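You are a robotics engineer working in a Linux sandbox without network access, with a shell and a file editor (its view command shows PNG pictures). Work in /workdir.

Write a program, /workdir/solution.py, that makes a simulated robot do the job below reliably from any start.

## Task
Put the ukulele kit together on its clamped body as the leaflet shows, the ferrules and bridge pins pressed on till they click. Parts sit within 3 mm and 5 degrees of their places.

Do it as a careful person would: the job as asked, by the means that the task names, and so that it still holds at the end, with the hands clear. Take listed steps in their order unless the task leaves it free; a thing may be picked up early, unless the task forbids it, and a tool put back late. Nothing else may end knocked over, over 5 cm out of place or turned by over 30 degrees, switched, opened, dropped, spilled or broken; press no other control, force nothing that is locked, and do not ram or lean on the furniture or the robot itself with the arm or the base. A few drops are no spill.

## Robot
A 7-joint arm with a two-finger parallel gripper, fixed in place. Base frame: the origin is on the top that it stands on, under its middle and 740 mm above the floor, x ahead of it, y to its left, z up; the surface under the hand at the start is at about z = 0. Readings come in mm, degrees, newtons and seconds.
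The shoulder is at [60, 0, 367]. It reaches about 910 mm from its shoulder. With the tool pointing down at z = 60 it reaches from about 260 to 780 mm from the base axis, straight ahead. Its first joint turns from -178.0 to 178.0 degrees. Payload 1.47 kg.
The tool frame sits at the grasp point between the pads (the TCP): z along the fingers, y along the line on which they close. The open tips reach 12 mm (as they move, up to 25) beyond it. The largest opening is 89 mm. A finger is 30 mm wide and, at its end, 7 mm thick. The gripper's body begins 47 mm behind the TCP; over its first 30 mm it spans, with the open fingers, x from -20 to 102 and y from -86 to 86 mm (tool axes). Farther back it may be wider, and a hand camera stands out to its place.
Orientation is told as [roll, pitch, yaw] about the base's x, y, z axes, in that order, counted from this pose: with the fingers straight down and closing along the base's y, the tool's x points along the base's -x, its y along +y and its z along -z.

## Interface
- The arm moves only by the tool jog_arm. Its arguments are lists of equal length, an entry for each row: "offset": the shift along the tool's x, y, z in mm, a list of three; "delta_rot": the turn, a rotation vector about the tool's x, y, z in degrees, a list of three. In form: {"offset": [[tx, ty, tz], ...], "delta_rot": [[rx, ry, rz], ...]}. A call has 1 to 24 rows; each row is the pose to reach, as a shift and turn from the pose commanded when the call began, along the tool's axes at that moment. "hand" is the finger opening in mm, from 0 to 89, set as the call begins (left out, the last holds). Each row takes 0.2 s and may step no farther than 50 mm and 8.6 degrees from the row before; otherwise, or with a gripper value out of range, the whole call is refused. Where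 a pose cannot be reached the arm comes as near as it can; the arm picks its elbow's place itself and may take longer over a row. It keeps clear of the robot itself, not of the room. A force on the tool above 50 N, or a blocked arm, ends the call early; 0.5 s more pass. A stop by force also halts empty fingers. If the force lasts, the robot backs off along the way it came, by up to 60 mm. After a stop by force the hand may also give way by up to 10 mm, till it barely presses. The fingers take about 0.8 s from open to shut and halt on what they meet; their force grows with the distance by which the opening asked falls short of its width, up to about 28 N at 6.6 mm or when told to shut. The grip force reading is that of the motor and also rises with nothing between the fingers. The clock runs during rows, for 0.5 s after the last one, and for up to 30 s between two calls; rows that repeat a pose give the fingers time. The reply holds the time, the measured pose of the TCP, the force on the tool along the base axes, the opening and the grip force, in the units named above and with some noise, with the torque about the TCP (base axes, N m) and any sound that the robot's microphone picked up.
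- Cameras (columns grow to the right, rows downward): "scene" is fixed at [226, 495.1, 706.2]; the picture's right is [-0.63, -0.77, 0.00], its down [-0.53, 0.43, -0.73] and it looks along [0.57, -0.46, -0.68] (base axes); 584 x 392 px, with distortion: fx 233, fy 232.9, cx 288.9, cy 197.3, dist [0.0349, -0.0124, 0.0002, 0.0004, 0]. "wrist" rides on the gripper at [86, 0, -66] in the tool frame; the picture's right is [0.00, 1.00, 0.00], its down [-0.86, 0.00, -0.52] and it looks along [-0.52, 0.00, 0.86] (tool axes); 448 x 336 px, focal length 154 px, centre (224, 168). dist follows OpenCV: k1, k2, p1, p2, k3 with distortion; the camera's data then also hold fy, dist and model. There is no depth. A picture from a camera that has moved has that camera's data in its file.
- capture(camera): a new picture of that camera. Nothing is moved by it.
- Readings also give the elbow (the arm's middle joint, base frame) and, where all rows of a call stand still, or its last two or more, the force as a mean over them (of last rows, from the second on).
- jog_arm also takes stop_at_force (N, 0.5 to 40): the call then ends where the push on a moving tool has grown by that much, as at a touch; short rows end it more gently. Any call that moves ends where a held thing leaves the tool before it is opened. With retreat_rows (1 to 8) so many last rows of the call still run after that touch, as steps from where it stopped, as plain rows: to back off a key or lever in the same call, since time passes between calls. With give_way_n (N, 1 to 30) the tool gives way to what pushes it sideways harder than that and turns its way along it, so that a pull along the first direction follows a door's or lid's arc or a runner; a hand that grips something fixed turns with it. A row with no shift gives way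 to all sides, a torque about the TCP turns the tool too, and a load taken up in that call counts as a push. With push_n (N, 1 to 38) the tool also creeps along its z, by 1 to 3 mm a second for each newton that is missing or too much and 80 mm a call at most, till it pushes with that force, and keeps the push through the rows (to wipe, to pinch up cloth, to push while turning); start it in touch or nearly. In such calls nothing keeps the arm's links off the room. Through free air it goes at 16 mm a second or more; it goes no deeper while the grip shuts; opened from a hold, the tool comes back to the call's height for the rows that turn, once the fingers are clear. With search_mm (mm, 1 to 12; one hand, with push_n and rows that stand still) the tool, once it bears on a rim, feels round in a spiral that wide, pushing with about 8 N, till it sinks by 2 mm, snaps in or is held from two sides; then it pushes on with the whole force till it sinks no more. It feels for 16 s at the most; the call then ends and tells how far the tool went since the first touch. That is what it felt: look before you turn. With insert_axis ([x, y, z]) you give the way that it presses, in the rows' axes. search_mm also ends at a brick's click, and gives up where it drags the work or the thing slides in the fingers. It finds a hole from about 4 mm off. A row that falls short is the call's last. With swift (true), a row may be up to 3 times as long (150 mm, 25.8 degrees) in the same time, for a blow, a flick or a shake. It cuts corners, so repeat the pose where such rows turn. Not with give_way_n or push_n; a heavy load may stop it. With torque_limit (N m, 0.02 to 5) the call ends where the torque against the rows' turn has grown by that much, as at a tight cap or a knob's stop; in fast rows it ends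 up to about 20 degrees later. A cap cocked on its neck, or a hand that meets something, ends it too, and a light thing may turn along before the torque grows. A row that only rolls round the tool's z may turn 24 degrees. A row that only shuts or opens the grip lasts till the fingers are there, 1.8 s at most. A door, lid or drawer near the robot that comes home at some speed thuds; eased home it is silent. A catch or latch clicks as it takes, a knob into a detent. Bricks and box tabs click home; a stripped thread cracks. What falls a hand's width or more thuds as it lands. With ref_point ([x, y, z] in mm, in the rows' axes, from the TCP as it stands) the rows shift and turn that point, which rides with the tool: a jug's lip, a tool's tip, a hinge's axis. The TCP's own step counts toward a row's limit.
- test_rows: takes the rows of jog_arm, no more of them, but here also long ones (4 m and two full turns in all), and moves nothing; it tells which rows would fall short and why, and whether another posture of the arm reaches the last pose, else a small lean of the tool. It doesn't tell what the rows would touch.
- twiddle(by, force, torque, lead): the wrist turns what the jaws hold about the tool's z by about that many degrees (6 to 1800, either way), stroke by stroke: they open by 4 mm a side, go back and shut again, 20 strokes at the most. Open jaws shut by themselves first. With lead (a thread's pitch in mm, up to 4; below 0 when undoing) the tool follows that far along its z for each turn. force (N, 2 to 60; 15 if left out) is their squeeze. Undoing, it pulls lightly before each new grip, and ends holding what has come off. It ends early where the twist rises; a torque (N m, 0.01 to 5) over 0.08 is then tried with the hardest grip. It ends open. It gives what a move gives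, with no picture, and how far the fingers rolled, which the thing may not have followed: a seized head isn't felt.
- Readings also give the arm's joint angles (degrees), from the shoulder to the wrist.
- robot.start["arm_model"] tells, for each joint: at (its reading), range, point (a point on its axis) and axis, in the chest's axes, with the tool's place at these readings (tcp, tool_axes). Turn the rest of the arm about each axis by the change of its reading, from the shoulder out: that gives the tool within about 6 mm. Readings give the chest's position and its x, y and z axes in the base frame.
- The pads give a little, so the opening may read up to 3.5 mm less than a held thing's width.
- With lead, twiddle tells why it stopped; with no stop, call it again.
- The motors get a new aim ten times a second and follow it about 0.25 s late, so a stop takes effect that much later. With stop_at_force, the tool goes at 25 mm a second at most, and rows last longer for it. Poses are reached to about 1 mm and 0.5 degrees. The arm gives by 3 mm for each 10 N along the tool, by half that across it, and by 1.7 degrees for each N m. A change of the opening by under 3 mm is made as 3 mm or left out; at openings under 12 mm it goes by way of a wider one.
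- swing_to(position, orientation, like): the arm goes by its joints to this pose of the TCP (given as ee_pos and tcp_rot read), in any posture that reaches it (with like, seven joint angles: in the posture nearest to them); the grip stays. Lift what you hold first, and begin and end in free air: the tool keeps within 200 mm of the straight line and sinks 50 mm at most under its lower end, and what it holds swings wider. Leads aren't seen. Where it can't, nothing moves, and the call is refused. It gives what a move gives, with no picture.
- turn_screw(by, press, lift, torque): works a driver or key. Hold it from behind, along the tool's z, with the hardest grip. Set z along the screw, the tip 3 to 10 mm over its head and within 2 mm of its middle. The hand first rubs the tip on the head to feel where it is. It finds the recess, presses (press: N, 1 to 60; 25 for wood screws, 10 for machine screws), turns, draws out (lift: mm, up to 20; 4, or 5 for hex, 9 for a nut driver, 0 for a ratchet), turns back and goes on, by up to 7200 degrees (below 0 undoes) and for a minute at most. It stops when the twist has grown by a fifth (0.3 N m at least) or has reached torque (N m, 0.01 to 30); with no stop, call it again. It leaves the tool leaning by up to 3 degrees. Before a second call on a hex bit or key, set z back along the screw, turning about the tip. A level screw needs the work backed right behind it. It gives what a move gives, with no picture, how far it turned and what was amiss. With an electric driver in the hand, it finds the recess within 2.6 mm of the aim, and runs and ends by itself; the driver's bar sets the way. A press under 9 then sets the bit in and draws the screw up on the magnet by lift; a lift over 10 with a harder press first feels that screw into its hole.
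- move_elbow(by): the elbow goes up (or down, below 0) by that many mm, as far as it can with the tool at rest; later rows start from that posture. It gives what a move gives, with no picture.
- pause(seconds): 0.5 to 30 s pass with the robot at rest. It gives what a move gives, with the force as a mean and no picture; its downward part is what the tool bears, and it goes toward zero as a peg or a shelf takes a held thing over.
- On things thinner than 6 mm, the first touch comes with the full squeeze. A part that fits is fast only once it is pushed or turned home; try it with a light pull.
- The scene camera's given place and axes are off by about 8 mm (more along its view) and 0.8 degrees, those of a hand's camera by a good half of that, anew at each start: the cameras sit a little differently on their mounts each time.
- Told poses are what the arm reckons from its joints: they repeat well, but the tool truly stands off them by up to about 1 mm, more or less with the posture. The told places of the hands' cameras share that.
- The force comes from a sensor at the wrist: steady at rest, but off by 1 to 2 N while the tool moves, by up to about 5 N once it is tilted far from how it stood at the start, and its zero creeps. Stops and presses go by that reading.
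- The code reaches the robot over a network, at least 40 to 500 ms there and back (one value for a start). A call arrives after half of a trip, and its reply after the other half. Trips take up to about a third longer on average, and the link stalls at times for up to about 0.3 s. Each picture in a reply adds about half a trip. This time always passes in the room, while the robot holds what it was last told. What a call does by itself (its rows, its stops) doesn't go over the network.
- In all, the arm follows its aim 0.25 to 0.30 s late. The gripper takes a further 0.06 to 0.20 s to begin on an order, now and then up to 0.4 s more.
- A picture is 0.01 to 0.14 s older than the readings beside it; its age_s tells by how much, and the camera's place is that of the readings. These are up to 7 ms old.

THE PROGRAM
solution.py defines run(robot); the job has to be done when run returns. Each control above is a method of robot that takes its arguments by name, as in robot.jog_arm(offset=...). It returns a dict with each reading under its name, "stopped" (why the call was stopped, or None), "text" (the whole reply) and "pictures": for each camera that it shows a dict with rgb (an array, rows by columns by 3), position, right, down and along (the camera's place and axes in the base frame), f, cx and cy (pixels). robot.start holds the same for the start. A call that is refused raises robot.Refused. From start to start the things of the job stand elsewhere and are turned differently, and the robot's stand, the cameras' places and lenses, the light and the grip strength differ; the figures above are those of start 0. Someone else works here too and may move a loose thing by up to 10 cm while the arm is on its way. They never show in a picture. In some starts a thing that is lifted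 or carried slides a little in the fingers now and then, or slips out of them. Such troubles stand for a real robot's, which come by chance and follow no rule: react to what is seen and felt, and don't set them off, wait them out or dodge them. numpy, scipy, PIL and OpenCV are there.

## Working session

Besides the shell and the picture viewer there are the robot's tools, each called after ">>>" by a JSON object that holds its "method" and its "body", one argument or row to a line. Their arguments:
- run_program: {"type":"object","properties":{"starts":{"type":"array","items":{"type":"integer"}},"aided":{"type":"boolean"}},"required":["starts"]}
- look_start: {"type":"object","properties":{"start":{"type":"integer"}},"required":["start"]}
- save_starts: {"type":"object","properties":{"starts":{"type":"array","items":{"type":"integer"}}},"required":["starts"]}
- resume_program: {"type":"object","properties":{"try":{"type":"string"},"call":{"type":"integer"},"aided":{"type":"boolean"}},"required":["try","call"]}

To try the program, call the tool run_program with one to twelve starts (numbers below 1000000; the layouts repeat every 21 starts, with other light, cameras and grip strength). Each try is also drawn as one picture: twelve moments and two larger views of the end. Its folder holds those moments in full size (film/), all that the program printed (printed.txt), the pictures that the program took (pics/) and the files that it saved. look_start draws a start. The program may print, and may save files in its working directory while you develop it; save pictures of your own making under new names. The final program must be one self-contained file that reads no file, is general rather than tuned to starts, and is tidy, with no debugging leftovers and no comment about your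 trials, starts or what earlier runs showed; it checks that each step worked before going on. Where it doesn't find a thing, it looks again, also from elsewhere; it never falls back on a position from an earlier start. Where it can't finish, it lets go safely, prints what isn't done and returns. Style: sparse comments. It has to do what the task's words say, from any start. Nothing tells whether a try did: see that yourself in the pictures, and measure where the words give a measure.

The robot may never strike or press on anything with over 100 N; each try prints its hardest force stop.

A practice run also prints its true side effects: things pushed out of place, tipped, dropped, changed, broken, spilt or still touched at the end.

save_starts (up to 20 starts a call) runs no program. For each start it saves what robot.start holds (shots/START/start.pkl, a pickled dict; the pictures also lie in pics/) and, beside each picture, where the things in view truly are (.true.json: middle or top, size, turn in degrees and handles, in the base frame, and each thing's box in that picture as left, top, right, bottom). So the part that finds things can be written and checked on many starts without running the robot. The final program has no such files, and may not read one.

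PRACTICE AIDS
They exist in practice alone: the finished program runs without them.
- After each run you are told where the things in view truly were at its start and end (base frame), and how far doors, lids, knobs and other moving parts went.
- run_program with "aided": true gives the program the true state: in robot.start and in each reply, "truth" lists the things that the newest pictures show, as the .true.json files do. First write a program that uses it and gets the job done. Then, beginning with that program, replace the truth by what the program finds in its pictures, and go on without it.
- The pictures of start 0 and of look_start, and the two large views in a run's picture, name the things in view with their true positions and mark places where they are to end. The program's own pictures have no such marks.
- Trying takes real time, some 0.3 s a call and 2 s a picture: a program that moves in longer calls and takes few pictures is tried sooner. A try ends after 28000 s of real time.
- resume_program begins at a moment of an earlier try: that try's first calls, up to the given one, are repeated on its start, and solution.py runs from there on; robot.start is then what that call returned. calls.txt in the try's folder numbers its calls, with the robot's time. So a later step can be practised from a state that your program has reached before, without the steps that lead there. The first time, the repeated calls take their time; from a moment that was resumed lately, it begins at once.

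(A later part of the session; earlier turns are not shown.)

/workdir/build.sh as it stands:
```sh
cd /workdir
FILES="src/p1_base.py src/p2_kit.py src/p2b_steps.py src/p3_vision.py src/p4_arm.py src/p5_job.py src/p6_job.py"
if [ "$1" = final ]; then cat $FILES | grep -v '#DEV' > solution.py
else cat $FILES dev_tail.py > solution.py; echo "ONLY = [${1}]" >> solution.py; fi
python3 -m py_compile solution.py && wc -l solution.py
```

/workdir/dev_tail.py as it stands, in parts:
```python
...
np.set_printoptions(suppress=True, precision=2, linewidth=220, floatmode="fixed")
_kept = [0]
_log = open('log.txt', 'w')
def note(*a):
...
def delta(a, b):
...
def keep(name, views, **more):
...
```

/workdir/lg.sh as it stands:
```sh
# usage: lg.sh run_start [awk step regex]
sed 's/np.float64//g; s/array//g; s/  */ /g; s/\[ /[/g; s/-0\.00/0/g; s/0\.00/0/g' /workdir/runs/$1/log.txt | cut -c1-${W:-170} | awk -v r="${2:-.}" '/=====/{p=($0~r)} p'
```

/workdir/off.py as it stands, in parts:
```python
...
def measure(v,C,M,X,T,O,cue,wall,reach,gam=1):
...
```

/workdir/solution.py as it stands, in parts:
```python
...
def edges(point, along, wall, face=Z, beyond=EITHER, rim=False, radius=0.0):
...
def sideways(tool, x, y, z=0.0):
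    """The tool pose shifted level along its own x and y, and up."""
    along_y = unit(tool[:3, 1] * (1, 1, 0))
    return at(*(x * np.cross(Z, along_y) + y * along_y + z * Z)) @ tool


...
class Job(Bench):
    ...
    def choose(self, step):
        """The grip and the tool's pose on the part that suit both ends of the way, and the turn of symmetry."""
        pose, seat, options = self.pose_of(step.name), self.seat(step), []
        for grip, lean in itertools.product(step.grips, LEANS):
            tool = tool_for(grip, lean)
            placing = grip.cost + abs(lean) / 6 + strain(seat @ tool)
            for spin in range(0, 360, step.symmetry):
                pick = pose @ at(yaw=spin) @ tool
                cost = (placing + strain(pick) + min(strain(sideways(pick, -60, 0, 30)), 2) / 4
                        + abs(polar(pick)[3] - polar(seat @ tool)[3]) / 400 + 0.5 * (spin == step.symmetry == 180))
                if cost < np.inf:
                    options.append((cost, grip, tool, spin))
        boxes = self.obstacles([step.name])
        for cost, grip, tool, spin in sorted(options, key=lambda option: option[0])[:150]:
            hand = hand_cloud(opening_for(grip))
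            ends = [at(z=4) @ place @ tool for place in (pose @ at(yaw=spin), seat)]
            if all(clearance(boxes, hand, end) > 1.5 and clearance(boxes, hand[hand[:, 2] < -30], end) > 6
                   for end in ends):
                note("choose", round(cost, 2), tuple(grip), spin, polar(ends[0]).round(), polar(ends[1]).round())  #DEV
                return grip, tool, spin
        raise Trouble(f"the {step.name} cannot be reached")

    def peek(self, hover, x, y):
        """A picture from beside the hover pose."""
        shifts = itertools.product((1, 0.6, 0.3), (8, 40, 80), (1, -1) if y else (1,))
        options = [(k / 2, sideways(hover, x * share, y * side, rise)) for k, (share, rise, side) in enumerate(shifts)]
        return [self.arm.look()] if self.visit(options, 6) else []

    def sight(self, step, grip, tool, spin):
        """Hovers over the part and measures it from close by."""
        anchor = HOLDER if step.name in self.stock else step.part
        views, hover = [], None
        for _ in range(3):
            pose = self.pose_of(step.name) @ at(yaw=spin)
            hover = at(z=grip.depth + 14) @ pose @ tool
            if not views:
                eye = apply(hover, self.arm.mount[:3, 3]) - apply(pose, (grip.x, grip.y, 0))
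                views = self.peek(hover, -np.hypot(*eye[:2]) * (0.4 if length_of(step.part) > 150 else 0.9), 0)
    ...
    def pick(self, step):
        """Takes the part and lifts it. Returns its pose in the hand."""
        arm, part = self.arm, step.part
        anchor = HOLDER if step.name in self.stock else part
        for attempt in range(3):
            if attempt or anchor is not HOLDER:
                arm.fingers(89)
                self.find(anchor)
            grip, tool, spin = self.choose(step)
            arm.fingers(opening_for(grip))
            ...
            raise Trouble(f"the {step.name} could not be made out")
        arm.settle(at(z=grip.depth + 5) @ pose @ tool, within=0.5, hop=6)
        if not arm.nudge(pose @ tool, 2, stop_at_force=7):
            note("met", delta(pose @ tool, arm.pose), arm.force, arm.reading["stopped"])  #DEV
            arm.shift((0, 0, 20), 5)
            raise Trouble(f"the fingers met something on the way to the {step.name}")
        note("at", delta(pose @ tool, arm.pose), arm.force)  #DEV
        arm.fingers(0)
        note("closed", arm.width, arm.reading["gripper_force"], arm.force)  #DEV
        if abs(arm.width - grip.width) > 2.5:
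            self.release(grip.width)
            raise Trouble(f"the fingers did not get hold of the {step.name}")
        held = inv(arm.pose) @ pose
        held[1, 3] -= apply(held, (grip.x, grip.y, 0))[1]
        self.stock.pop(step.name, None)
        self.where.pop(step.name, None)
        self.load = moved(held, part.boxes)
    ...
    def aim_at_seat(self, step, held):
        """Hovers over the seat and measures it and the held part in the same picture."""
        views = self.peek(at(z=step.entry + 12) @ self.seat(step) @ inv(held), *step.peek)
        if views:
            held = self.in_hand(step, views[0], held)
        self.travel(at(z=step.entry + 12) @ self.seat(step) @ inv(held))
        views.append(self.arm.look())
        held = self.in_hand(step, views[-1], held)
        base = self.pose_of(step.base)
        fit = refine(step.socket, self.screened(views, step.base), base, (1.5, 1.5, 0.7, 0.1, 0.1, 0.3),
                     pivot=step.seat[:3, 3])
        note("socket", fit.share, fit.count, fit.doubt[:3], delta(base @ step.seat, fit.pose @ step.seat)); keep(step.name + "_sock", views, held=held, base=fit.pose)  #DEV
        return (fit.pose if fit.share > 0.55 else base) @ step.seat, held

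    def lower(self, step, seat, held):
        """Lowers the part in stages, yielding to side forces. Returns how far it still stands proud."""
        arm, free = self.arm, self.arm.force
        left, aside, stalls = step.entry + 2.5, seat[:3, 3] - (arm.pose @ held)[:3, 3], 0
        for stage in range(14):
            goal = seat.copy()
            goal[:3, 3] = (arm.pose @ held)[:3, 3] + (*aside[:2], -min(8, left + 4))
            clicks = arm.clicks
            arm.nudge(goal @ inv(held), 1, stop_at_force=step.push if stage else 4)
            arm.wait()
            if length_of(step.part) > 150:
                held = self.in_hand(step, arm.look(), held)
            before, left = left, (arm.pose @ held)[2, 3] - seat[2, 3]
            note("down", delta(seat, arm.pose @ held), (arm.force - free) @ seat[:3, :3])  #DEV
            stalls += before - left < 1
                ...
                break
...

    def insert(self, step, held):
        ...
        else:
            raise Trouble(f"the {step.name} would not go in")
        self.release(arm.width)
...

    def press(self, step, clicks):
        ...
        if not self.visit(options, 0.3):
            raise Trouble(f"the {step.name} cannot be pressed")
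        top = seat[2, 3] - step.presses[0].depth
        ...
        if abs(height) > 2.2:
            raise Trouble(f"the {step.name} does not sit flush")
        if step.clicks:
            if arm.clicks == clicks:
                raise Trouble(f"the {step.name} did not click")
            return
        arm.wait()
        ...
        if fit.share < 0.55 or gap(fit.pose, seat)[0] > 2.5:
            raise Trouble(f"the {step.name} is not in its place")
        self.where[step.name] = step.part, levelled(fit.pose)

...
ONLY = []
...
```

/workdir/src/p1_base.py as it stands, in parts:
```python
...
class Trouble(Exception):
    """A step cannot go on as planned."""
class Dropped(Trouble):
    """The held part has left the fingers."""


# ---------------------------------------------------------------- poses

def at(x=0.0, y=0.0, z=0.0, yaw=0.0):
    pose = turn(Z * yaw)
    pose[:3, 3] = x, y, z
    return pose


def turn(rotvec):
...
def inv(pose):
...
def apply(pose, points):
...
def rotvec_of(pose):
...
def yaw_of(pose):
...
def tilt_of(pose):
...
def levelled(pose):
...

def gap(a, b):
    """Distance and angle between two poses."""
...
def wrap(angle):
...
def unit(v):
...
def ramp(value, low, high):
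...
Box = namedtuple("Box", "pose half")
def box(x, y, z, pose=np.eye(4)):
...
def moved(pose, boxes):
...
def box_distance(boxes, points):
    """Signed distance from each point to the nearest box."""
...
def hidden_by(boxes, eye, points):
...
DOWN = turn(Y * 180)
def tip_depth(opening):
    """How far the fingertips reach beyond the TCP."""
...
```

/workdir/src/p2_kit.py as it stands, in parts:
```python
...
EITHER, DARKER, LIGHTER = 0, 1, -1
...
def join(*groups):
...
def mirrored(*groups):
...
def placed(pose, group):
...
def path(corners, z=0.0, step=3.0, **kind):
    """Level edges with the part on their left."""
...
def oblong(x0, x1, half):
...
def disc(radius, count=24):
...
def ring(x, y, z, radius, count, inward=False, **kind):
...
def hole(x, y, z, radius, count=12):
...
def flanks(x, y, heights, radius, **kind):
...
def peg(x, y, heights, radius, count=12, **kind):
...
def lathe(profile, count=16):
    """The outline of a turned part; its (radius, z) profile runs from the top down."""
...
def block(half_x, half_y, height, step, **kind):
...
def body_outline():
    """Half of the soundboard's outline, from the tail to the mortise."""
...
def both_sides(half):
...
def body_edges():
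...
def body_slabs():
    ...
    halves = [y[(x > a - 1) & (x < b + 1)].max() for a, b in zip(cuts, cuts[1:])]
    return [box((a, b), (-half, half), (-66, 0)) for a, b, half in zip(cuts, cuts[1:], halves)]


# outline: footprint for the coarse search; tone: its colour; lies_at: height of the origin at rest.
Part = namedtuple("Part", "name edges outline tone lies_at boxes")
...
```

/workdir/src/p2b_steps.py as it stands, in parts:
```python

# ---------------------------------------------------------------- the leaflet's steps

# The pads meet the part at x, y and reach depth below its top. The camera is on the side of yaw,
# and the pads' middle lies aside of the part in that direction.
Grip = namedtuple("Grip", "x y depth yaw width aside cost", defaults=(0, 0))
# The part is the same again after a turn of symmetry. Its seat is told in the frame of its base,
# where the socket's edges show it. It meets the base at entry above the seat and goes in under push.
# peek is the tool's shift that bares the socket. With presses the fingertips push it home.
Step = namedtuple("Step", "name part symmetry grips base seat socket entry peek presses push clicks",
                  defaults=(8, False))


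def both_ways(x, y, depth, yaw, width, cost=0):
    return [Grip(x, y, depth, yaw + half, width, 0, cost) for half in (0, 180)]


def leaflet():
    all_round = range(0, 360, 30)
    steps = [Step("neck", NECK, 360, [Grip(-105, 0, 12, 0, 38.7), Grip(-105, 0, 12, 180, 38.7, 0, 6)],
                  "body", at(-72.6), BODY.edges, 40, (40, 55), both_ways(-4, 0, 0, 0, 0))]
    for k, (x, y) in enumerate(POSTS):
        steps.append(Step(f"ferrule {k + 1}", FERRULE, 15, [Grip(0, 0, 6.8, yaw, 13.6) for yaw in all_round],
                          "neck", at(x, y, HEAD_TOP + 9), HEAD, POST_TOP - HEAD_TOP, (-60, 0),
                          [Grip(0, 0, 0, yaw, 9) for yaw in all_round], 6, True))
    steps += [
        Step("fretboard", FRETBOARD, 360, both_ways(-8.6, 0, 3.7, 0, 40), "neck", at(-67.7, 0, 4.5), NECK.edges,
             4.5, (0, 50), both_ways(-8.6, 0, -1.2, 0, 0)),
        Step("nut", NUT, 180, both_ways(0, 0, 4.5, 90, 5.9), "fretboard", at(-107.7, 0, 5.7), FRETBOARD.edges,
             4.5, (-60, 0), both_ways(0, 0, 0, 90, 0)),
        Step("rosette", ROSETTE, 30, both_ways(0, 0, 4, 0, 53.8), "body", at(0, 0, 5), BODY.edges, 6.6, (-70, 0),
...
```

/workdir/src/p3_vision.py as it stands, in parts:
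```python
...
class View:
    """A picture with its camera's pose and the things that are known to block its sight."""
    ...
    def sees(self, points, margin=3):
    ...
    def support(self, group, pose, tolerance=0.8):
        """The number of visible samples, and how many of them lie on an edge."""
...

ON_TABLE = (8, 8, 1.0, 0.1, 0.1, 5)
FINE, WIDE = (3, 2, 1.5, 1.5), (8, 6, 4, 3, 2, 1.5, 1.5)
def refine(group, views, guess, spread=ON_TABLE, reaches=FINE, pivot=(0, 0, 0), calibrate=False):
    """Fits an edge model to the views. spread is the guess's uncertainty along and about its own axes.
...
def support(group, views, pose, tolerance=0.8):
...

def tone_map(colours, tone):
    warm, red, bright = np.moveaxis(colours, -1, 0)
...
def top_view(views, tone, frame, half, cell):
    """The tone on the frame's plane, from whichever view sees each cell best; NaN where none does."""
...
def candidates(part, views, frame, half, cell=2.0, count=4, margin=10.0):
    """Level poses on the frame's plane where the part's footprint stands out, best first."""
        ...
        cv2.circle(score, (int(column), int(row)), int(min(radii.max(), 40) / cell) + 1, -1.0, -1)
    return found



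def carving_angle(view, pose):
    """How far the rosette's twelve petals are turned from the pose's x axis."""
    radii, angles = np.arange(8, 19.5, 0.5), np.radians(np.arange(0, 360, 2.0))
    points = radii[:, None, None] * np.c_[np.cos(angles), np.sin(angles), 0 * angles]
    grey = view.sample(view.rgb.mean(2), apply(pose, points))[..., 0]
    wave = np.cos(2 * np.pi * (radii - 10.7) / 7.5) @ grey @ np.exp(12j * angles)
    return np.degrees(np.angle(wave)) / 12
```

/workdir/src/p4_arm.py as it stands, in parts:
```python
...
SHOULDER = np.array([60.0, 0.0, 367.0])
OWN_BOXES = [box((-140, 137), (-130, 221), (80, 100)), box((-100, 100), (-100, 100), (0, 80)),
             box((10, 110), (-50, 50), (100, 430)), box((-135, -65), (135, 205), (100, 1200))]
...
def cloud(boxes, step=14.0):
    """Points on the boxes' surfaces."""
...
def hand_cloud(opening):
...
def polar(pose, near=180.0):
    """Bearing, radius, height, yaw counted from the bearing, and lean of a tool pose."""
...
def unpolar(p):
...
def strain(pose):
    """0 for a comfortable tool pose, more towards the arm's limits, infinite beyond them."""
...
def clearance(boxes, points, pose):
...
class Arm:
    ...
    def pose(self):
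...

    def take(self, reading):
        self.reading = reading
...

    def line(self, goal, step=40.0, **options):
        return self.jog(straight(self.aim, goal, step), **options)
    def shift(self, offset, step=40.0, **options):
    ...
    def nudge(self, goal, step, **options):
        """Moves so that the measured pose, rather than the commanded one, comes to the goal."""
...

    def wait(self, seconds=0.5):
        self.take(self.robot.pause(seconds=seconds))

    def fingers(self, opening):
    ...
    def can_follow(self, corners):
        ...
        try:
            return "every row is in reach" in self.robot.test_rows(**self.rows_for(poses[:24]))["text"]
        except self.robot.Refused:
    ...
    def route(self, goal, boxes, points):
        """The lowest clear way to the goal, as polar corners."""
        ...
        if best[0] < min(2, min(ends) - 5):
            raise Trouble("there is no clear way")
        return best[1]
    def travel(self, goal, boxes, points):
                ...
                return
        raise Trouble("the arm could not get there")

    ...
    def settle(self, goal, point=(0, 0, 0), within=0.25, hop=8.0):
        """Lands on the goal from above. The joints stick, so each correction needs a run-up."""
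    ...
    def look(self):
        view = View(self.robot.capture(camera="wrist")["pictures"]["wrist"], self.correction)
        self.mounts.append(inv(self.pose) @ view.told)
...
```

```bash
cd /workdir && cp -r src src_old1 && python3 - <<'E'
s=open('src/p2_kit.py').read()
a=s.index('# outline: footprint')
s=s[:a]+'''# ---------------------------------------------------------------- the parts

# The pads meet the part at x, y and reach depth below its top. The camera is on the side of yaw,
# and the pads' middle lies aside of the part in that direction. lean tips the camera up.
Grip = namedtuple("Grip", "x y depth yaw width aside cost lean turns", defaults=(0, 0, 0, False))
# outline is the footprint for the coarse search and lies_at the height of the origin in the kit.
# The part is the same again after a turn of symmetry.
Part = namedtuple("Part", "name edges outline tone lies_at boxes symmetry grips", defaults=(360, ()))
ALL_ROUND = range(0, 360, 30)


def both_ways(x, y, depth, yaw, width, cost=0):
    return [Grip(x, y, depth, yaw + half, width, 0, cost) for half in (0, 180)]


MORTISE = mirrored(path([(-72.5, 7.42), (-55.02, 11.46), (-55.02, 0)], step=2, beyond=DARKER, rim=True))
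SOUND_HOLE = hole(0, 0, 0, 22.9, 40)
BODY_DOWELS = join(*(flanks(107.1, y, np.arange(1, 6, 0.7), 2.5) for y in (34, -34)))
BODY = Part("body", join(body_edges(), MORTISE, SOUND_HOLE), both_sides(body_outline()), "spruce", 65.7, body_slabs())
JIG = [box((-70, 177), (-91, 91), (-66, -56.7)), box((-375, -70), (-40, 40), (-66, -56.7)),
       box((8, 42), (-87, 87), (-66, -35)), box((-372, -350), (-32, 32), (-66, -18))]

POSTS = [(x, y) for x in (-263.6, -221.5) for y in (17.1, -17.1)]
HEAD_TOP, POST_TOP = -7.0, 8.2
HEAD_HALF = [(-185, 19), (-197.3, 28), (-287.5, 31), (-296.5, 23), (-296.5, 0)]
HEAD = join(mirrored(path(HEAD_HALF, HEAD_TOP, 2.5)),
            *(ring(x, y, POST_TOP, 2.25, 10, beyond=DARKER, rim=True) for x, y in POSTS))
SHAFT = join(mirrored(path([(0, 21.5), (-178, 17.4)])),
             *(peg(x, 0, (0, 3), 2.45, 16, beyond=DARKER) for x in (-26.3, -126.3)))
HEEL = mirrored(path([(17, 0), (17, 11), (0, 7), (0, 21.5)], step=2))
NECK = Part("neck", join(HEAD, SHAFT, HEEL), both_sides([(17, 11), (0, 7), (0, 21.5), (-178, 17.4)] + HEAD_HALF),
            "mahogany", 46.1,
            [box((0, 17), (-11, 11), (-40, 0)), box((-30, 0), (-21, 21), (-40, 0)),
             box((-185, -30), (-19, 19), (-20, 0)), box((-297, -185), (-30, 30), (-20, HEAD_TOP)),
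             box((-275, -210), (-49, 49), (-30, -20)),
             *(box((x - 2.5, x + 2.5), (y - 2.5, y + 2.5), (HEAD_TOP, POST_TOP)) for x, y in POSTS)],
            360, [Grip(-105, 0, 12, 0, 38.7), Grip(-105, 0, 12, 180, 38.7, cost=6)])

BOARD_CORNERS = [(-104.5, -17.5), (104.5, -22.4), (104.5, 22.4), (-104.5, 17.5), (-104.5, -17.5)]
BOARD_HOLES = join(hole(-58.6, 0, 0, 2.65, 16), hole(41.4, 0, 0, 2.65, 16))
FRETS = join(*(path([(x + 0.7 * side, -15 * side), (x + 0.7 * side, 15 * side)], 0.9, 6, beyond=DARKER, rim=True)
               for x in 240.5 - 345 * 2 ** (-np.arange(1, 16) / 12) for side in (1, -1)))
FRETBOARD = Part("fretboard", join(path(BOARD_CORNERS), BOARD_HOLES, FRETS), BOARD_CORNERS, "rosewood", 16.6,
                 [box((-104, 104), (-21, 21), (-4.5, 0))], 360, both_ways(-8.6, 0, 3.7, 0, 40))

PIN_HOLES = [(7.0, y) for y in (21, 7, -7, -21)]
SLOT = path(oblong(-9.35, -5.6, 27.5)[::-1], step=2.5, beyond=DARKER, rim=True)
BRIDGE = Part("bridge", join(path(oblong(-15, 15, 42)), hole(0, 34, 0, 2.77), hole(0, -34, 0, 2.77), SLOT,
                             *(hole(x, y, 0, 2.2, 10) for x, y in PIN_HOLES)),
              oblong(-15, 15, 42), "rosewood", 9.0, [box((-15, 15), (-42, 42), (-9, 0))],
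              360, both_ways(0, 0, 7.5, 90, 29.5) + both_ways(0, 0, 7.5, 0, 84, 3))

ROSETTE = Part("rosette", join(ring(0, 0, 0, 26.85, 60), ring(0, 0, -5, 26.85, 60, face=-Z)), disc(27), "maple",
               11.6, [box((-25, 25), (-10, 10), (-11.6, 0), at(yaw=yaw)) for yaw in range(0, 180, 45)],
               30, both_ways(0, 0, 4, 0, 53.8))

NUT = Part("nut", block(2.95, 17.45, 10.2, 1.5), oblong(-2.95, 2.95, 17.45), "bone", 10.2,
           [box((-3, 3), (-17.5, 17.5), (-10.2, 0))], 180, both_ways(0, 0, 4.5, 90, 5.9))
SADDLE = Part("saddle", block(1.5, 26.9, 12, 1.5), oblong(-1.5, 1.5, 26.9), "bone", 12.0,
              [box((-1.5, 1.5), (-27, 27), (-12, 0))], 180,
              [Grip(0, 0, 5.3, 0, 53.8, -7), Grip(0, 0, 5.3, 180, 53.8, 7), *both_ways(0, 0, 5.3, 0, 53.8, 2)])
FERRULE = Part("ferrule", join(lathe([(0, 0), (5.4, 0), (6.6, -1.5), (6.6, -9), (0, -9)], 20), hole(0, 0, 0, 3.1, 16),
                               ring(0, 0, -9, 3.1, 16, inward=True, face=-Z, beyond=DARKER, rim=True)),
               disc(6.8), "brass", 9.0, [box((-6.2, 6.2), (-6.2, 6.2), (-9, 0))],
               15, [Grip(0, 0, 6.8, yaw, 13.6) for yaw in ALL_ROUND])
PIN = Part("bridge pin", join(lathe([(0, 0), (2.9, 0), (4, -1.5), (4, -9)]), hole(0, 0, 0, 1.5, 8),
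                              lathe([(2, -13), (2, -17.3), (1.4, -18.3), (0, -18.3)])),
           disc(4.15), "bone", 18.5, [box((-4, 4), (-4, 4), (-9.5, 0)), box((-1.5, 1.5), (-1.5, 1.5), (-18.5, -9.5))],
           15, [Grip(0, 0, 7, 90, 8.3, -8), Grip(0, 0, 7, 270, 8.3, 8)])

INSET = path(oblong(46, 108, 36), 3.3, beyond=LIGHTER)
HOLDER = Part("parts holder", join(path(oblong(-114, 114, 42)), INSET), oblong(-114, 114, 42), "beech", 13.0,
              [box((-114, 114), (-42, 42), (-13, 0)), box((46, 108), (-36, 36), (0, 3.3))])
IN_HOLDER = {"ferrule": [at(x, y, 9.1) for x in (-18, 18) for y in (20, -20)],
             "bridge pin": [at(x, y, 10.3) for x in (-58, -94) for y in (20, -20)],
             "nut": [at(58, 0, 10.2)], "saddle": [at(96, 0, 12)]}
# The neck and the fretboard lie on rests, which stay behind.
RESTS = {"neck": [box((-305, 22), (-25, 25), (-46, -40)), box((-305, -255), (-25, 25), (-40, -18))],
         "fretboard": [box((-75, 75), (-16, 16), (-16.6, -4.6))]}


def middle_of(part):
    return np.r_[(np.min(part.outline, 0) + np.max(part.outline, 0)) / 2, 0]


def length_of(part):
    return np.ptp(part.outline, axis=0).max()


def depth_of(part):
    return max(b.half[2] - b.pose[2, 3] for b in part.boxes)


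def side_lie(part):
    """The upright part's frame as seen from the fallen one's, whose x runs from its top to its foot."""
    return at(z=-np.max(part.outline, 0)[0]) @ turn(Y * -90)


def fallen(part, pinch):
    """The part on its side. To be turned upright, its top is pinched by the pads' rear corner."""
    thickness, width = np.ptp(part.outline, axis=0)
    depth, height = thickness - 0.6, depth_of(part)
    grips = [Grip(pinch / 2, 0, depth, 180, width, 15 - pinch / 2, turns=True)]
    for yaw, aside in itertools.product((0, 180), (0, 10, -10)):
        grips += [Grip(pinch / 2, 0, depth, yaw, width, aside, 8), Grip(height / 2, 0, depth, yaw + 90, height, aside, 9)]
    return Part(part.name, placed(side_lie(part), part.edges), oblong(0, height, width / 2), part.tone, thickness,
                moved(side_lie(part), part.boxes), 360, grips)


FALLEN = {part.name: fallen(part, pinch) for part, pinch in ((FERRULE, 9), (PIN, 10), (NUT, 4.5), (SADDLE, 4.5))}
UPSIDE_DOWN = FERRULE._replace(edges=placed(at(z=-9) @ turn(X * 180), FERRULE.edges),
                               grips=[Grip(0, 0, 8.3, 0, 13.6, 8, 0, -8, True), Grip(0, 0, 6.8, 0, 13.6, cost=8)])


def tool_for(grip, lean=0.0):
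    """The tool's pose in the part's frame, or None if the pads would pass over the part."""
    tool = at(yaw=grip.yaw + 180) @ turn(Y * lean) @ DOWN
    tip = tip_depth(grip.width)
    along = -grip.aside if grip.aside else -np.clip(0.6 * lean, -9, 9)
    tool[:3, 3] = np.array([grip.x, grip.y, 0]) - apply(tool, (along, 0, tip))
    overhang = -apply(tool, [(15, 0, tip), (-15, 0, tip)])[:, 2].min()
    if overhang > 0.65 * grip.depth > 0 or grip.depth <= 0 and overhang > 2.5:
        return None
    return at(z=overhang - grip.depth) @ tool


'''
s=s.replace('''    return [box((a, b), (-half, half), (-66, 0)) for a, b, half in zip(cuts, cuts[1:], halves)]


# ------''','''    return [box((a, b), (-half, half), (-66, 0)) for a, b, half in zip(cuts, cuts[1:], halves)]


# ------''')
open('src/p2_kit.py','w').write(s)
open('src/p2b_steps.py','w').write('''# ---------------------------------------------------------------- the leaflet's steps

# The seat is told in the frame of the base, where the socket's edges show it. The part meets the base
# at entry above the seat, and is in once it is below loose. peek is the tool's shift that bares the
# socket, and rim the one that puts the part beside it. With presses the fingertips push it home.
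Step = namedtuple("Step", "name part base seat socket entry loose peek rim presses clicks", defaults=(False,))


def leaflet():
    steps = [Step("neck", NECK, "body", at(-72.6), BODY.edges, 40, 6, (40, 55), None, both_ways(-4, 0, 0, 0, 0))]
    for k, (x, y) in enumerate(POSTS):
        steps.append(Step(f"ferrule {k + 1}", FERRULE, "neck", at(x, y, HEAD_TOP + 9), HEAD, POST_TOP - HEAD_TOP, 7,
                          (-60, 0), (0, 5), [Grip(0, 0, 0, yaw, 9) for yaw in ALL_ROUND], True))
    steps += [
        Step("fretboard", FRETBOARD, "neck", at(-67.7, 0, 4.5), NECK.edges, 4, 2, (0, 50), None,
             both_ways(-8.6, 0, -1.2, 0, 0)),
        Step("nut", NUT, "fretboard", at(-107.7, 0, 5.7), FRETBOARD.edges, 4.5, 2, (-60, 0), (0, 5),
             both_ways(0, 0, 0, 90, 0)),
        Step("rosette", ROSETTE, "body", at(0, 0, 5), BODY.edges, 6.6, 3, (-70, 0), (0, 5), both_ways(0, 0, 0, 0, 0)),
        Step("bridge", BRIDGE, "body", at(107.1, 0, 9), join(BODY.edges, BODY_DOWELS), 8, 3, (0, 40), None,
             both_ways(0, 0, 0, 90, 0))]
    for k, (x, y) in enumerate(PIN_HOLES):
        steps.append(Step(f"bridge pin {k + 1}", PIN, "bridge", at(x, y, 9.5), BRIDGE.edges, 9, 7.3, (-60, 0), (0, 5),
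                          [grip._replace(depth=0, width=0) for grip in PIN.grips], True))
    steps.append(Step("saddle", SADDLE, "bridge", at(-7.47, 0, 6.5), BRIDGE.edges, 5.5, 3, (-60, 0), (6, 0),
                      both_ways(-2, 0, 0, 90, 0)))
    return steps

''')
E
grep -h "^choose" runs/01[2-4]*/log.txt | awk '{print $(NF-1), $NF}' | sed 's/[][]//g' | awk '{print int(sqrt($1*$1+$2*$2)+.5)}' | sort -n | uniq -c | tr '\n' ';'; W=150 sh lg.sh 014_start2 'nut|rosette|saddle|fretboard|bridge$|bridge [0-9]'
```

```text
     98 0;      1 16;      1 24;===== fretboard 403.4
spot fretboard ((1.769661684139915), ([104.72, 344.17, 17.17]), (-72.00773089743447))
choose 0.03 (-8.6, 0, 3.7, 180, 40, 0, 0) 0 [83.00 355.00 42.00 205.00 0 0] [54.00 371.00 95.00 216.00 0 0]
source 0.9 671 [-0.27 0.10 -0.28 0.02 -0.05 0] [104.73 344.45 16.89]
at [0.05 -0.28 0.39 -0.10 0.20 0.09] [0.50 -0.60 -0.10]
closed 40.0 27.9 [0.80 -0.50 0.20]
in hand 0.9 319 [-0.12 -0.22 -0.34 -0.03 -0.01 0.11]
in hand 0.94 320 [-0.11 -0.04 0.15 -0.07 -0.12 -0.07]
socket 0.83 92 [0.27 0.28 0.46] [-0.50 -0.05 -0.24 0 -0.01 -0.11]
settled (0, 0) [0.09 -0.01 -0.56 0 0.19 -0.12]
in hand 0.92 320 [0.02 0.01 0.02 -0.04 -0.04 0.04]
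down [0.01 0.09 0.75 0.04 0.05 -0.16] [0.10 -0.30 0.90]
press 3 0.0 -0.48 [0.80 -0.60 0.40]
press 8 0.0 -0.58 [0.60 -1.40 1.00]
seated 0.94 201 [-0.15 0.20 0.39 0 0.06 -0.12]
===== nut 463.3
choose 0.44 (0, 0, 4.5, 90, 5.9, 0, 0) 0 [-12.00 369.00 48.00 296.00 0 0] [61.00 455.00 101.00 119.00 0 0]
source 0.98 424 [0.01 0.06 -0.25 0 -0.05 0.05] [364.53 -92.25 12.91]
item 1.0 71 [0.09 -0.07 0.01 0 0 -0.12]
at [-0.17 -0.42 0.45 0.30 -0.20 -0.08] [1.20 -0.90 -0.20]
closed 6.0 27.1 [0.80 -0.90 -0.10]
in hand 0.93 14 [-0.20 0.05 -0.48 -0.01 0.02 0]
in hand 1.0 14 [-0.10 -0.08 -0.17 0 0.02 -0.01]
socket 0.91 401 [0.11 0.20 0.21] [0.10 -0.60 0.01 0.05 0.02 0.08]
settled (0, 0) [0.16 0.12 -0.58 0.18 -0.33 -0.11]
down [-0.58 0.02 0.62 0.18 0.07 -0.10] [0.40 0.30 0.60]
press 3 0.0 -0.0 [0.90 -0.80 0.30]
press 8 0.0 -0.1 [0.50 -1.00 0.80]
seated 1.0 64 [-0.80 -0.07 -0.03 0 0 -0.06]
===== rosette 516.9
spot rosette ((1.894187092781067), ([183.98, 528.36, 11.48]), (-99.00464572918118))
choose 0.02 (0, 0, 4, 0, 53.8, 0, 0) 60 [77.00 543.00 34.00 64.00 0 0] [34.00 266.00 93.00 56.00 0 0]
source 0.93 120 [0.16 -0.15 -0.23 -0.01 0.01 0] [183.81 528.23 11.25]
at [-0.20 0.08 0.17 0 0.10 -0.10] [0.40 -0.90 0]
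closed 54.0 27.5 [0.60 -0.50 0.10]
in hand 0.92 50 [0.49 -0.07 0.78 -0.05 -0.04 0]
in hand 0.9 50 [0.18 0 -0.11 -0.02 -0.03 0]
socket 1.0 284 [0.11 0.07 0.10] [0.06 -0.04 0.14 0.03 -0.01 -0.02]
settled (0, 0) [0.14 -0.04 0.17 -0.30 -0.22 -0.17]
down [-0.35 -0.01 1.17 0.10 -0.22 -0.17] [-0.10 0.10 -0.10]
press 3 0.0 -0.22 [0.70 -1.30 2.50]
press 8 0.0 -0.14 [0.60 -1.00 0.60]
seated 0.73 51 [-0.43 0.45 -0.09 0.01 0 0]
===== bridge 580.6
spot bridge ((1.8362503635122422), ([112.51, 544.55, 9.35]), (1.34683356725194))
choose 0.04 (0, 0, 7.5, 90, 29.5, 0, 0) 0 [84.00 547.00 31.00 187.00 0 0] [11.00 224.00 96.00 169.00 0 0]
source 0.98 354 [-0.36 0.01 -0.19 0.05 -0.01 0.03] [112.16 544.56 9.16]
 !! short ((3.269609772069789), (0.34944633788882984)) [82.4, 42.7, 2.2, 108.1, -2.9, 29.5, -4.7] chest axes: [[1.0, 0.0, 0.0], [0.0, 1.0, 0.0], [0.0,
at [0.34 0.25 0.37 0 0.20 0.18] [0.70 -0.50 0.10]
closed 29.2 27.8 [0.60 -0.50 0.30]
in hand 0.88 148 [-0.12 -0.43 -0.12 -0.08 -0.05 0.02]
in hand 0.82 148 [0.05 0.01 -0.09 -0.09 -0.05 0.01]
socket 0.99 345 [0.07 0.06 0.12] [-0.01 0.08 0.07 0.08 0.02 -0.03]
settled (0, 0) [-0.06 0.14 -0.08 0.12 -0.08 -0.12]
down [-0.12 -0.62 2.32 -0.08 0.12 -0.01] [-0.10 -0.20 0.10]
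down [-0.32 0.18 0.32 -0.08 0.12 -0.01] [0 -0.40 -0.10]
press 3 0.0 -0.02 [0.60 -0.20 0]
press 8 0.0 -0.02 [0 -0.40 1.40]
seated 1.0 135 [-0.14 0.13 0.07 0.01 0 0.03]
===== saddle 915.2
choose 2.99 (0, 0, 5.3, 180, 53.8, 5, 0) 0 [-10 399.00 46.00 24.00 0 0] [14.00 227.00 102.00 256.00 0 0]
source 1.0 374 [-0.09 0.48 0.10 -0.02 -0.02 -0.03] [364.48 -92.31 13.06]
item 1.0 102 [-0.48 -0.02 -0.02 0 0 0.08]
at [0.04 -0.06 0.25 0 -0.10 -0.15] [0.80 -0.20 -0.50]
closed 54.0 28.2 [1.10 -0.30 -0.30]
in hand 0.95 73 [-0.15 0.01 -0.17 -0.01 -0.09 0]
socket 0.98 51 [0.42 0.21 0.47] [0.26 0.16 0.22 0 0 0.04]
settled (0, 0) [0.07 -0.03 -0.22 0.01 -0.19 -0.08]
down [-0.03 0.37 0.68 0.01 -0.19 -0.08] [-0.20 0.20 0.90]
press 3 0.0 0.06 [1.40 -0.70 0]
press 8 0.0 -0.04 [0.80 -0.70 1.10]
seated 1.0 35 [-0.07 -0.06 0 0 0 -0.39]
```

```bash
cd /workdir && grep -h "^reach" runs/017*/log.txt | cut -c1-330 | head -12; grep -h -A3 "short" runs/014_start2/calls.txt | head -5; head -c 600 runs/014_start2/calls.txt
```

```text
reach 30 29.68 None []
reach 30 46.92 None []
reach 30 46.85 None []
reach 30 47.46 None []
reach 0 47.37 None []
reach -10 37.16 None []
reach -10 27.96 None []
reach -10 17.85 None []
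reach -40 -22.56 None []
reach 30 30.34 None []
reach 30 51.04 None []
reach 30 50.77 None []
1 0.8 s jog_arm
2 1.5 s test_rows
3 5.0 s jog_arm
4 5.2 s capture
5 5.4 s test_rows
6 9.1 s jog_arm
7 9.2 s capture
8 9.4 s test_rows
9 13.7 s jog_arm
10 13.9 s capture
11 14.1 s test_rows
12 16.2 s jog_arm
13 16.3 s capture
14 16.6 s test_rows
15 21.9 s jog_arm
16 22.1 s capture
17 22.3 s test_rows
18 26.0 s jog_arm
19 27.3 s move_elbow
20 27.4 s capture
21 28.5 s test_rows
22 31.6 s jog_arm
23 31.8 s capture
24 32.0 s test_rows
25 35.7 s jog_arm
26 35.8 s capture
27 36.0 s test_rows
28 38.7 s jog_arm
29 38.9 s capture
30 51.9 s jog_arm
31 53.1 s pause
32 53.2 s test_rows
33 55.6 s jog_arm
34
```

```bash
cd /workdir && python3 - <<'E'
s=open('src/p4_arm.py').read()
a=s.index('    def take(self, reading):'); b=s.index('    def line(self, goal')
s=s[:a]+'''    def listen(self, reading):
        sounds = [line for line in reading.get("text", "").splitlines() if line.startswith("heard")]
        self.clicks += any("snap" in line or "click" in line for line in sounds)
        if sounds or reading.get("stopped") and "as was asked" not in reading["stopped"]: note("  !!", reading.get("time_s"), sounds, (reading.get("stopped") or "")[:70], reading.get("width"), reading.get("ee_pos"))  #DEV
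        return reading

    def take(self, reading):
        self.reading = self.listen(reading)
        if reading["stopped"]:
            self.aim = self.pose
        if self.grasp and self.width < 0.6 * self.grasp:
            self.grasp = None
            raise Dropped("it slipped out of the fingers")

    def arrived(self):
        distance, angle = gap(self.aim, self.pose)
        return distance < 3 and angle < 1.5

    def rows_for(self, poses):
        steps = [inv(self.aim) @ pose for pose in poses]
        return {"offset": [s[:3, 3].round(3).tolist() for s in steps],
                "delta_rot": [rotvec_of(s).round(4).tolist() for s in steps]}

    def send(self, poses, **options):
        try:
            reading = self.robot.jog_arm(**self.rows_for(poses), **options)
        except self.robot.Refused as refusal:
            raise Trouble(f"a move was refused: {refusal}")
        self.aim = poses[-1]
        self.take(reading)

    def jog(self, poses, **options):
        """Runs through the poses; False if the arm was stopped or fell short."""
        while poses:
            count = 20 if any(gap(self.aim, p)[1] > 160 for p in poses[:24]) else 24
            self.send(poses[:count], **options)
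            poses = poses[count:]
            if self.reading["stopped"]:
                return False
            if not self.arrived():
                self.wait()
            if not self.arrived():
                note("  !! short", gap(self.aim, self.pose), self.reading["joint angles"], self.force)  #DEV
                # Out of reach the robot forgets its aim; held back by something, it keeps it.
                if np.linalg.norm(self.force) < 7:
                    self.aim = self.pose
                return False
        return True

'''+s[b:]
s=s.replace('''    def wait(self, seconds=0.5):
        self.take(self.robot.pause(seconds=seconds))
''','''    def touch(self, depth, force=3.0):
        """Goes down until the hand meets something; False if it does not."""
        self.shift((0, 0, -depth), 0.8, stop_at_force=force)
        return bool(self.reading["stopped"])

    def push(self, force, free):
        """Presses straight down with that force, or until a click, and lets off again.

        The arm yields outwards under load, so the aim leads inwards and follows what side force remains.
        """
        start, clicks, trim = self.pose, self.clicks, np.zeros(3)
        inward = unit((SHOULDER - start[:3, 3]) * (1, 1, 0))
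        first, sunk = self.aim, 0.0
        for _ in range(45):
            felt, travel = self.force - free, start[2, 3] - self.pose[2, 3]
            if felt[2] > force or self.clicks > clicks or travel > 12 or self.reading["stopped"] and sunk:
                break
            sunk += np.clip(0.3 * (force + 1 - felt[2]), 0.6, 1.2 if felt[2] < 14 else 2)
            trim += np.clip(0.2 * felt * (1, 1, 0), -0.6, 0.6)
            lead = 0.53 * max(sunk - travel - 0.5, 0) * (felt[2] > 1.5)
            self.send([at(*(trim + lead * inward - sunk * Z)) @ first] * 3)
            note("    push", sunk, start[2, 3] - self.pose[2, 3], (self.pose - start)[:2, 3], self.force - free, self.width)  #DEV
        self.line(at(z=0.3) @ self.pose, 3)

    def wait(self, seconds=0.5):
        self.take(self.robot.pause(seconds=seconds))
''')
s=s.replace('''        view = View(self.robot.capture(camera="wrist")["pictures"]["wrist"], self.correction)''','''        view = View(self.listen(self.robot.capture(camera="wrist"))["pictures"]["wrist"], self.correction)''')
s=s.replace('''            return "every row is in reach" in self.robot.test_rows(**self.rows_for(poses[:24]))["text"]''','''            return "every row is in reach" in self.listen(self.robot.test_rows(**self.rows_for(poses[:24])))["text"]''')
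open('src/p4_arm.py','w').write(s)

s=open('src/p3_vision.py').read()
s=s.replace('''def tone_map(''','''def measure(part, views, guess, reaches=FINE, pivot=(0, 0, 0)):
    """Fits a part that most likely lies level, but may lie askew."""
    fit = refine(part.edges, views, level_about(guess, pivot), ON_TABLE, reaches, pivot)
    if fit.share < 0.85 and length_of(part) > 30:
        other = refine(part.edges, views, guess, ASKEW, reaches[:2] + reaches, pivot)
        if other.share > fit.share + 0.06:
            return other
    return fit._replace(pose=level_about(fit.pose, pivot))


def tone_map(''')
s=s.replace('''ON_TABLE = (8, 8, 1.0, 0.1, 0.1, 5)''','''ON_TABLE, ASKEW = (8, 8, 1.0, 0.1, 0.1, 5), (8, 8, 8, 5, 5, 5)''')
s=s.replace('''    return found



def carving''','''    return found


def specks(tone, views, frame, half, cell=2.0):
    """How much a small thing of that tone stands out on the frame's plane, in all views that see the place."""
    scores = []
    for view in views:
        picture = top_view([view], tone, frame, half, cell)
        seen = (~np.isnan(picture)).astype(np.float32)
        core, around = (cv2.GaussianBlur(np.nan_to_num(picture), (0, 0), size / cell)
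                        / (cv2.GaussianBlur(seen, (0, 0), size / cell) + 1e-6) for size in (2, 10))
        scores.append(np.where(seen > 0, core - around, np.inf))
    score = np.min(scores, axis=0) * np.where(np.isfinite(scores).sum(0) > 1, 1, 0.6)
    return np.where(np.isfinite(score), score, 0)


def carving''')
open('src/p3_vision.py','w').write(s)
s=open('src/p1_base.py').read()
s=s.replace('''def gap(a, b):''','''def level_about(pose, point):
    return at(*apply(pose, point), yaw_of(pose)) @ at(*-np.array(point, float))


def gap(a, b):''')
open('src/p1_base.py','w').write(s)
E
cat > src/p5_job.py <<'E'


# ---------------------------------------------------------------- the bench

# Behind the jig stand the leaflet, leaning back, a mug and the wall.
BACKDROP = [box((-440, 200), (0, 200), (-20, 300), at(0, 175, -66) @ turn(X * -27)),
            box((370, 520), (280, 430), (-66, 34)), box((-1000, 1000), (430, 600), (-66, 1200))]
SURVEY_SPOTS = [(270, 40), (-120, -50), (-400, -30), (80, -170), (-280, -210), (-560, -90), (420, -120), (0, 130)]
# The table, the jig, the holder, the ukulele's head and its soundboard.
LEVELS = (0, 9, 13, 58.7, 65.7)


class Bench:
    """Knows where things are, and looks for them."""

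    def __init__(self, robot):
        self.robot = robot
        self.arm = Arm(robot)
        self.where = {}
        self.stock = {}
        self.last_seen = {}
        self.fixtures = OWN_BOXES
        self.load = []

    @property
    def body(self):
        return self.pose_of("body")

    def thing(self, name):
        """The part as it lies, and its pose."""
        if name in self.stock:
            part, slot = self.stock[name]
            return part, self.pose_of(HOLDER.name) @ slot
        return self.where[name]

    def pose_of(self, name):
        return self.thing(name)[1]

    def forget(self, name, place):
        self.where.pop(name, None)
        self.stock.pop(name, None)
        self.last_seen[name] = place

    def solids(self, without=None):
        names = [*self.where, *(self.stock if HOLDER.name in self.where else ())]
        things = [self.thing(name) for name in names if name != without]
        return [b for part, pose in things for b in moved(pose, part.boxes)]

    def obstacles(self, without=None):
        return self.solids(without) + self.fixtures

    def points(self):
        hand = hand_cloud(self.arm.width)
        return np.r_[hand, cloud(self.load)] if self.load else hand

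    def travel(self, goal):
        self.arm.travel(goal, self.obstacles(), self.points())

    def screened(self, views, name):
        """The views, told what may hide the named thing."""
        for view in views:
            load = [Box(view.tool @ b.pose, b.half + 2) for b in self.load] if view.hand else []
            view.blockers = view.hand + load + self.solids(name) + OWN_BOXES
        return views

    def visit(self, options, room=10.0):
        """Goes to the cheapest of the (cost, tool pose) options that is clear and within reach."""
        here, boxes, points = self.arm.here(), self.obstacles(), self.points()
        ranked = sorted(((cost + strain(pose) + abs(polar(pose)[3] - here[3]) / 200, k)
                         for k, (cost, pose) in enumerate(options)))
        clear = (options[k][1] for cost, k in ranked if cost < np.inf and clearance(boxes, points, options[k][1]) > room)
        for pose in itertools.islice(clear, 12):
            try:
                if self.arm.can_follow(self.arm.route(pose, boxes, points)):
                    self.travel(pose)
                    return True
            except Unreachable:
                continue
        return False

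    def overlook(self, target, distance, earlier=(), pitch=12):
        """A picture of the target from about that far, and from another side than the earlier ones."""
        options, mount = [], self.arm.mount
        screens = OWN_BOXES + (moved(self.body, BODY.boxes) if "body" in self.where else [])
        around = target + 6 * Z + np.pad(disc(distance / 8, 6), ((0, 0), (0, 1)))
        for yaw, lean in itertools.product(range(0, 360, 20), (25, 12, 0, -15, -30)):
            tool = at(yaw=yaw) @ turn(Y * lean) @ DOWN
            tool[:3, 3] = target - apply(tool @ mount, distance * unit(np.array([0, -0.25, 1])))
            eye = apply(tool, mount[:3, 3])
            alike = sum(np.exp(-np.sum((eye - view.pose[:3, 3]) ** 2) / (0.6 * distance) ** 2) for view in earlier)
            options.append((abs(lean - pitch) / 15 + 6 * hidden_by(screens, eye, around).mean() + 4 * alike, tool))
        return [self.arm.look()] if self.visit(options, min(25, distance / 12)) else []

    def look_round(self, target, distance, count):
        views = []
        for _ in range(count):
            views += self.overlook(target, distance, views)
        return views

    def find_body(self):
        views = [View(self.robot.start["pictures"]["scene"])]
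        for spot in ((330, 0), (300, -350), (300, 350), None):
            for _, pose in candidates(BODY, views, at(350, 0, BODY.lies_at), (500, 850), cell=3, count=3, margin=12):
                fit = refine(BODY.edges, views, pose, (10, 10, 5, 0.5, 0.5, 5))
                if fit.share > 0.7 and fit.count > 100:
                    self.note_body(at(*fit.pose[:2, 3], BODY.lies_at, yaw_of(fit.pose)))
                    return
            if spot:
                views = (self.overlook(np.array([*spot, 0.0]), 480)
                         or [View(self.robot.capture(camera="scene")["pictures"]["scene"])])
        raise Trouble("the ukulele's body was not found")

    def note_body(self, pose):
        self.where["body"] = BODY, pose
        self.fixtures = OWN_BOXES + moved(pose, JIG + BACKDROP)

    def calibrate(self):
        """Measures how the hand camera sits on its mount, from views of the body all round."""
        middle = polar(self.body @ at(40, 0, 125) @ DOWN)
        middle[1] = np.clip(middle[1], 250, 620)
        rolls = [(50, 0), (115, 25), (180, 0), (180, -25), (245, 25), (310, 0)]
        views = []
        for roll, pitch in rolls[::1 if self.arm.here()[3] < 180 else -1]:
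            options = [(k, at(z=rise) @ unpolar([*middle[:3], roll + aside, 0, pitch * share]))
                       for k, (share, rise, aside) in enumerate(itertools.product((1, 0.5), (0, 40), (0, -20, 20)))]
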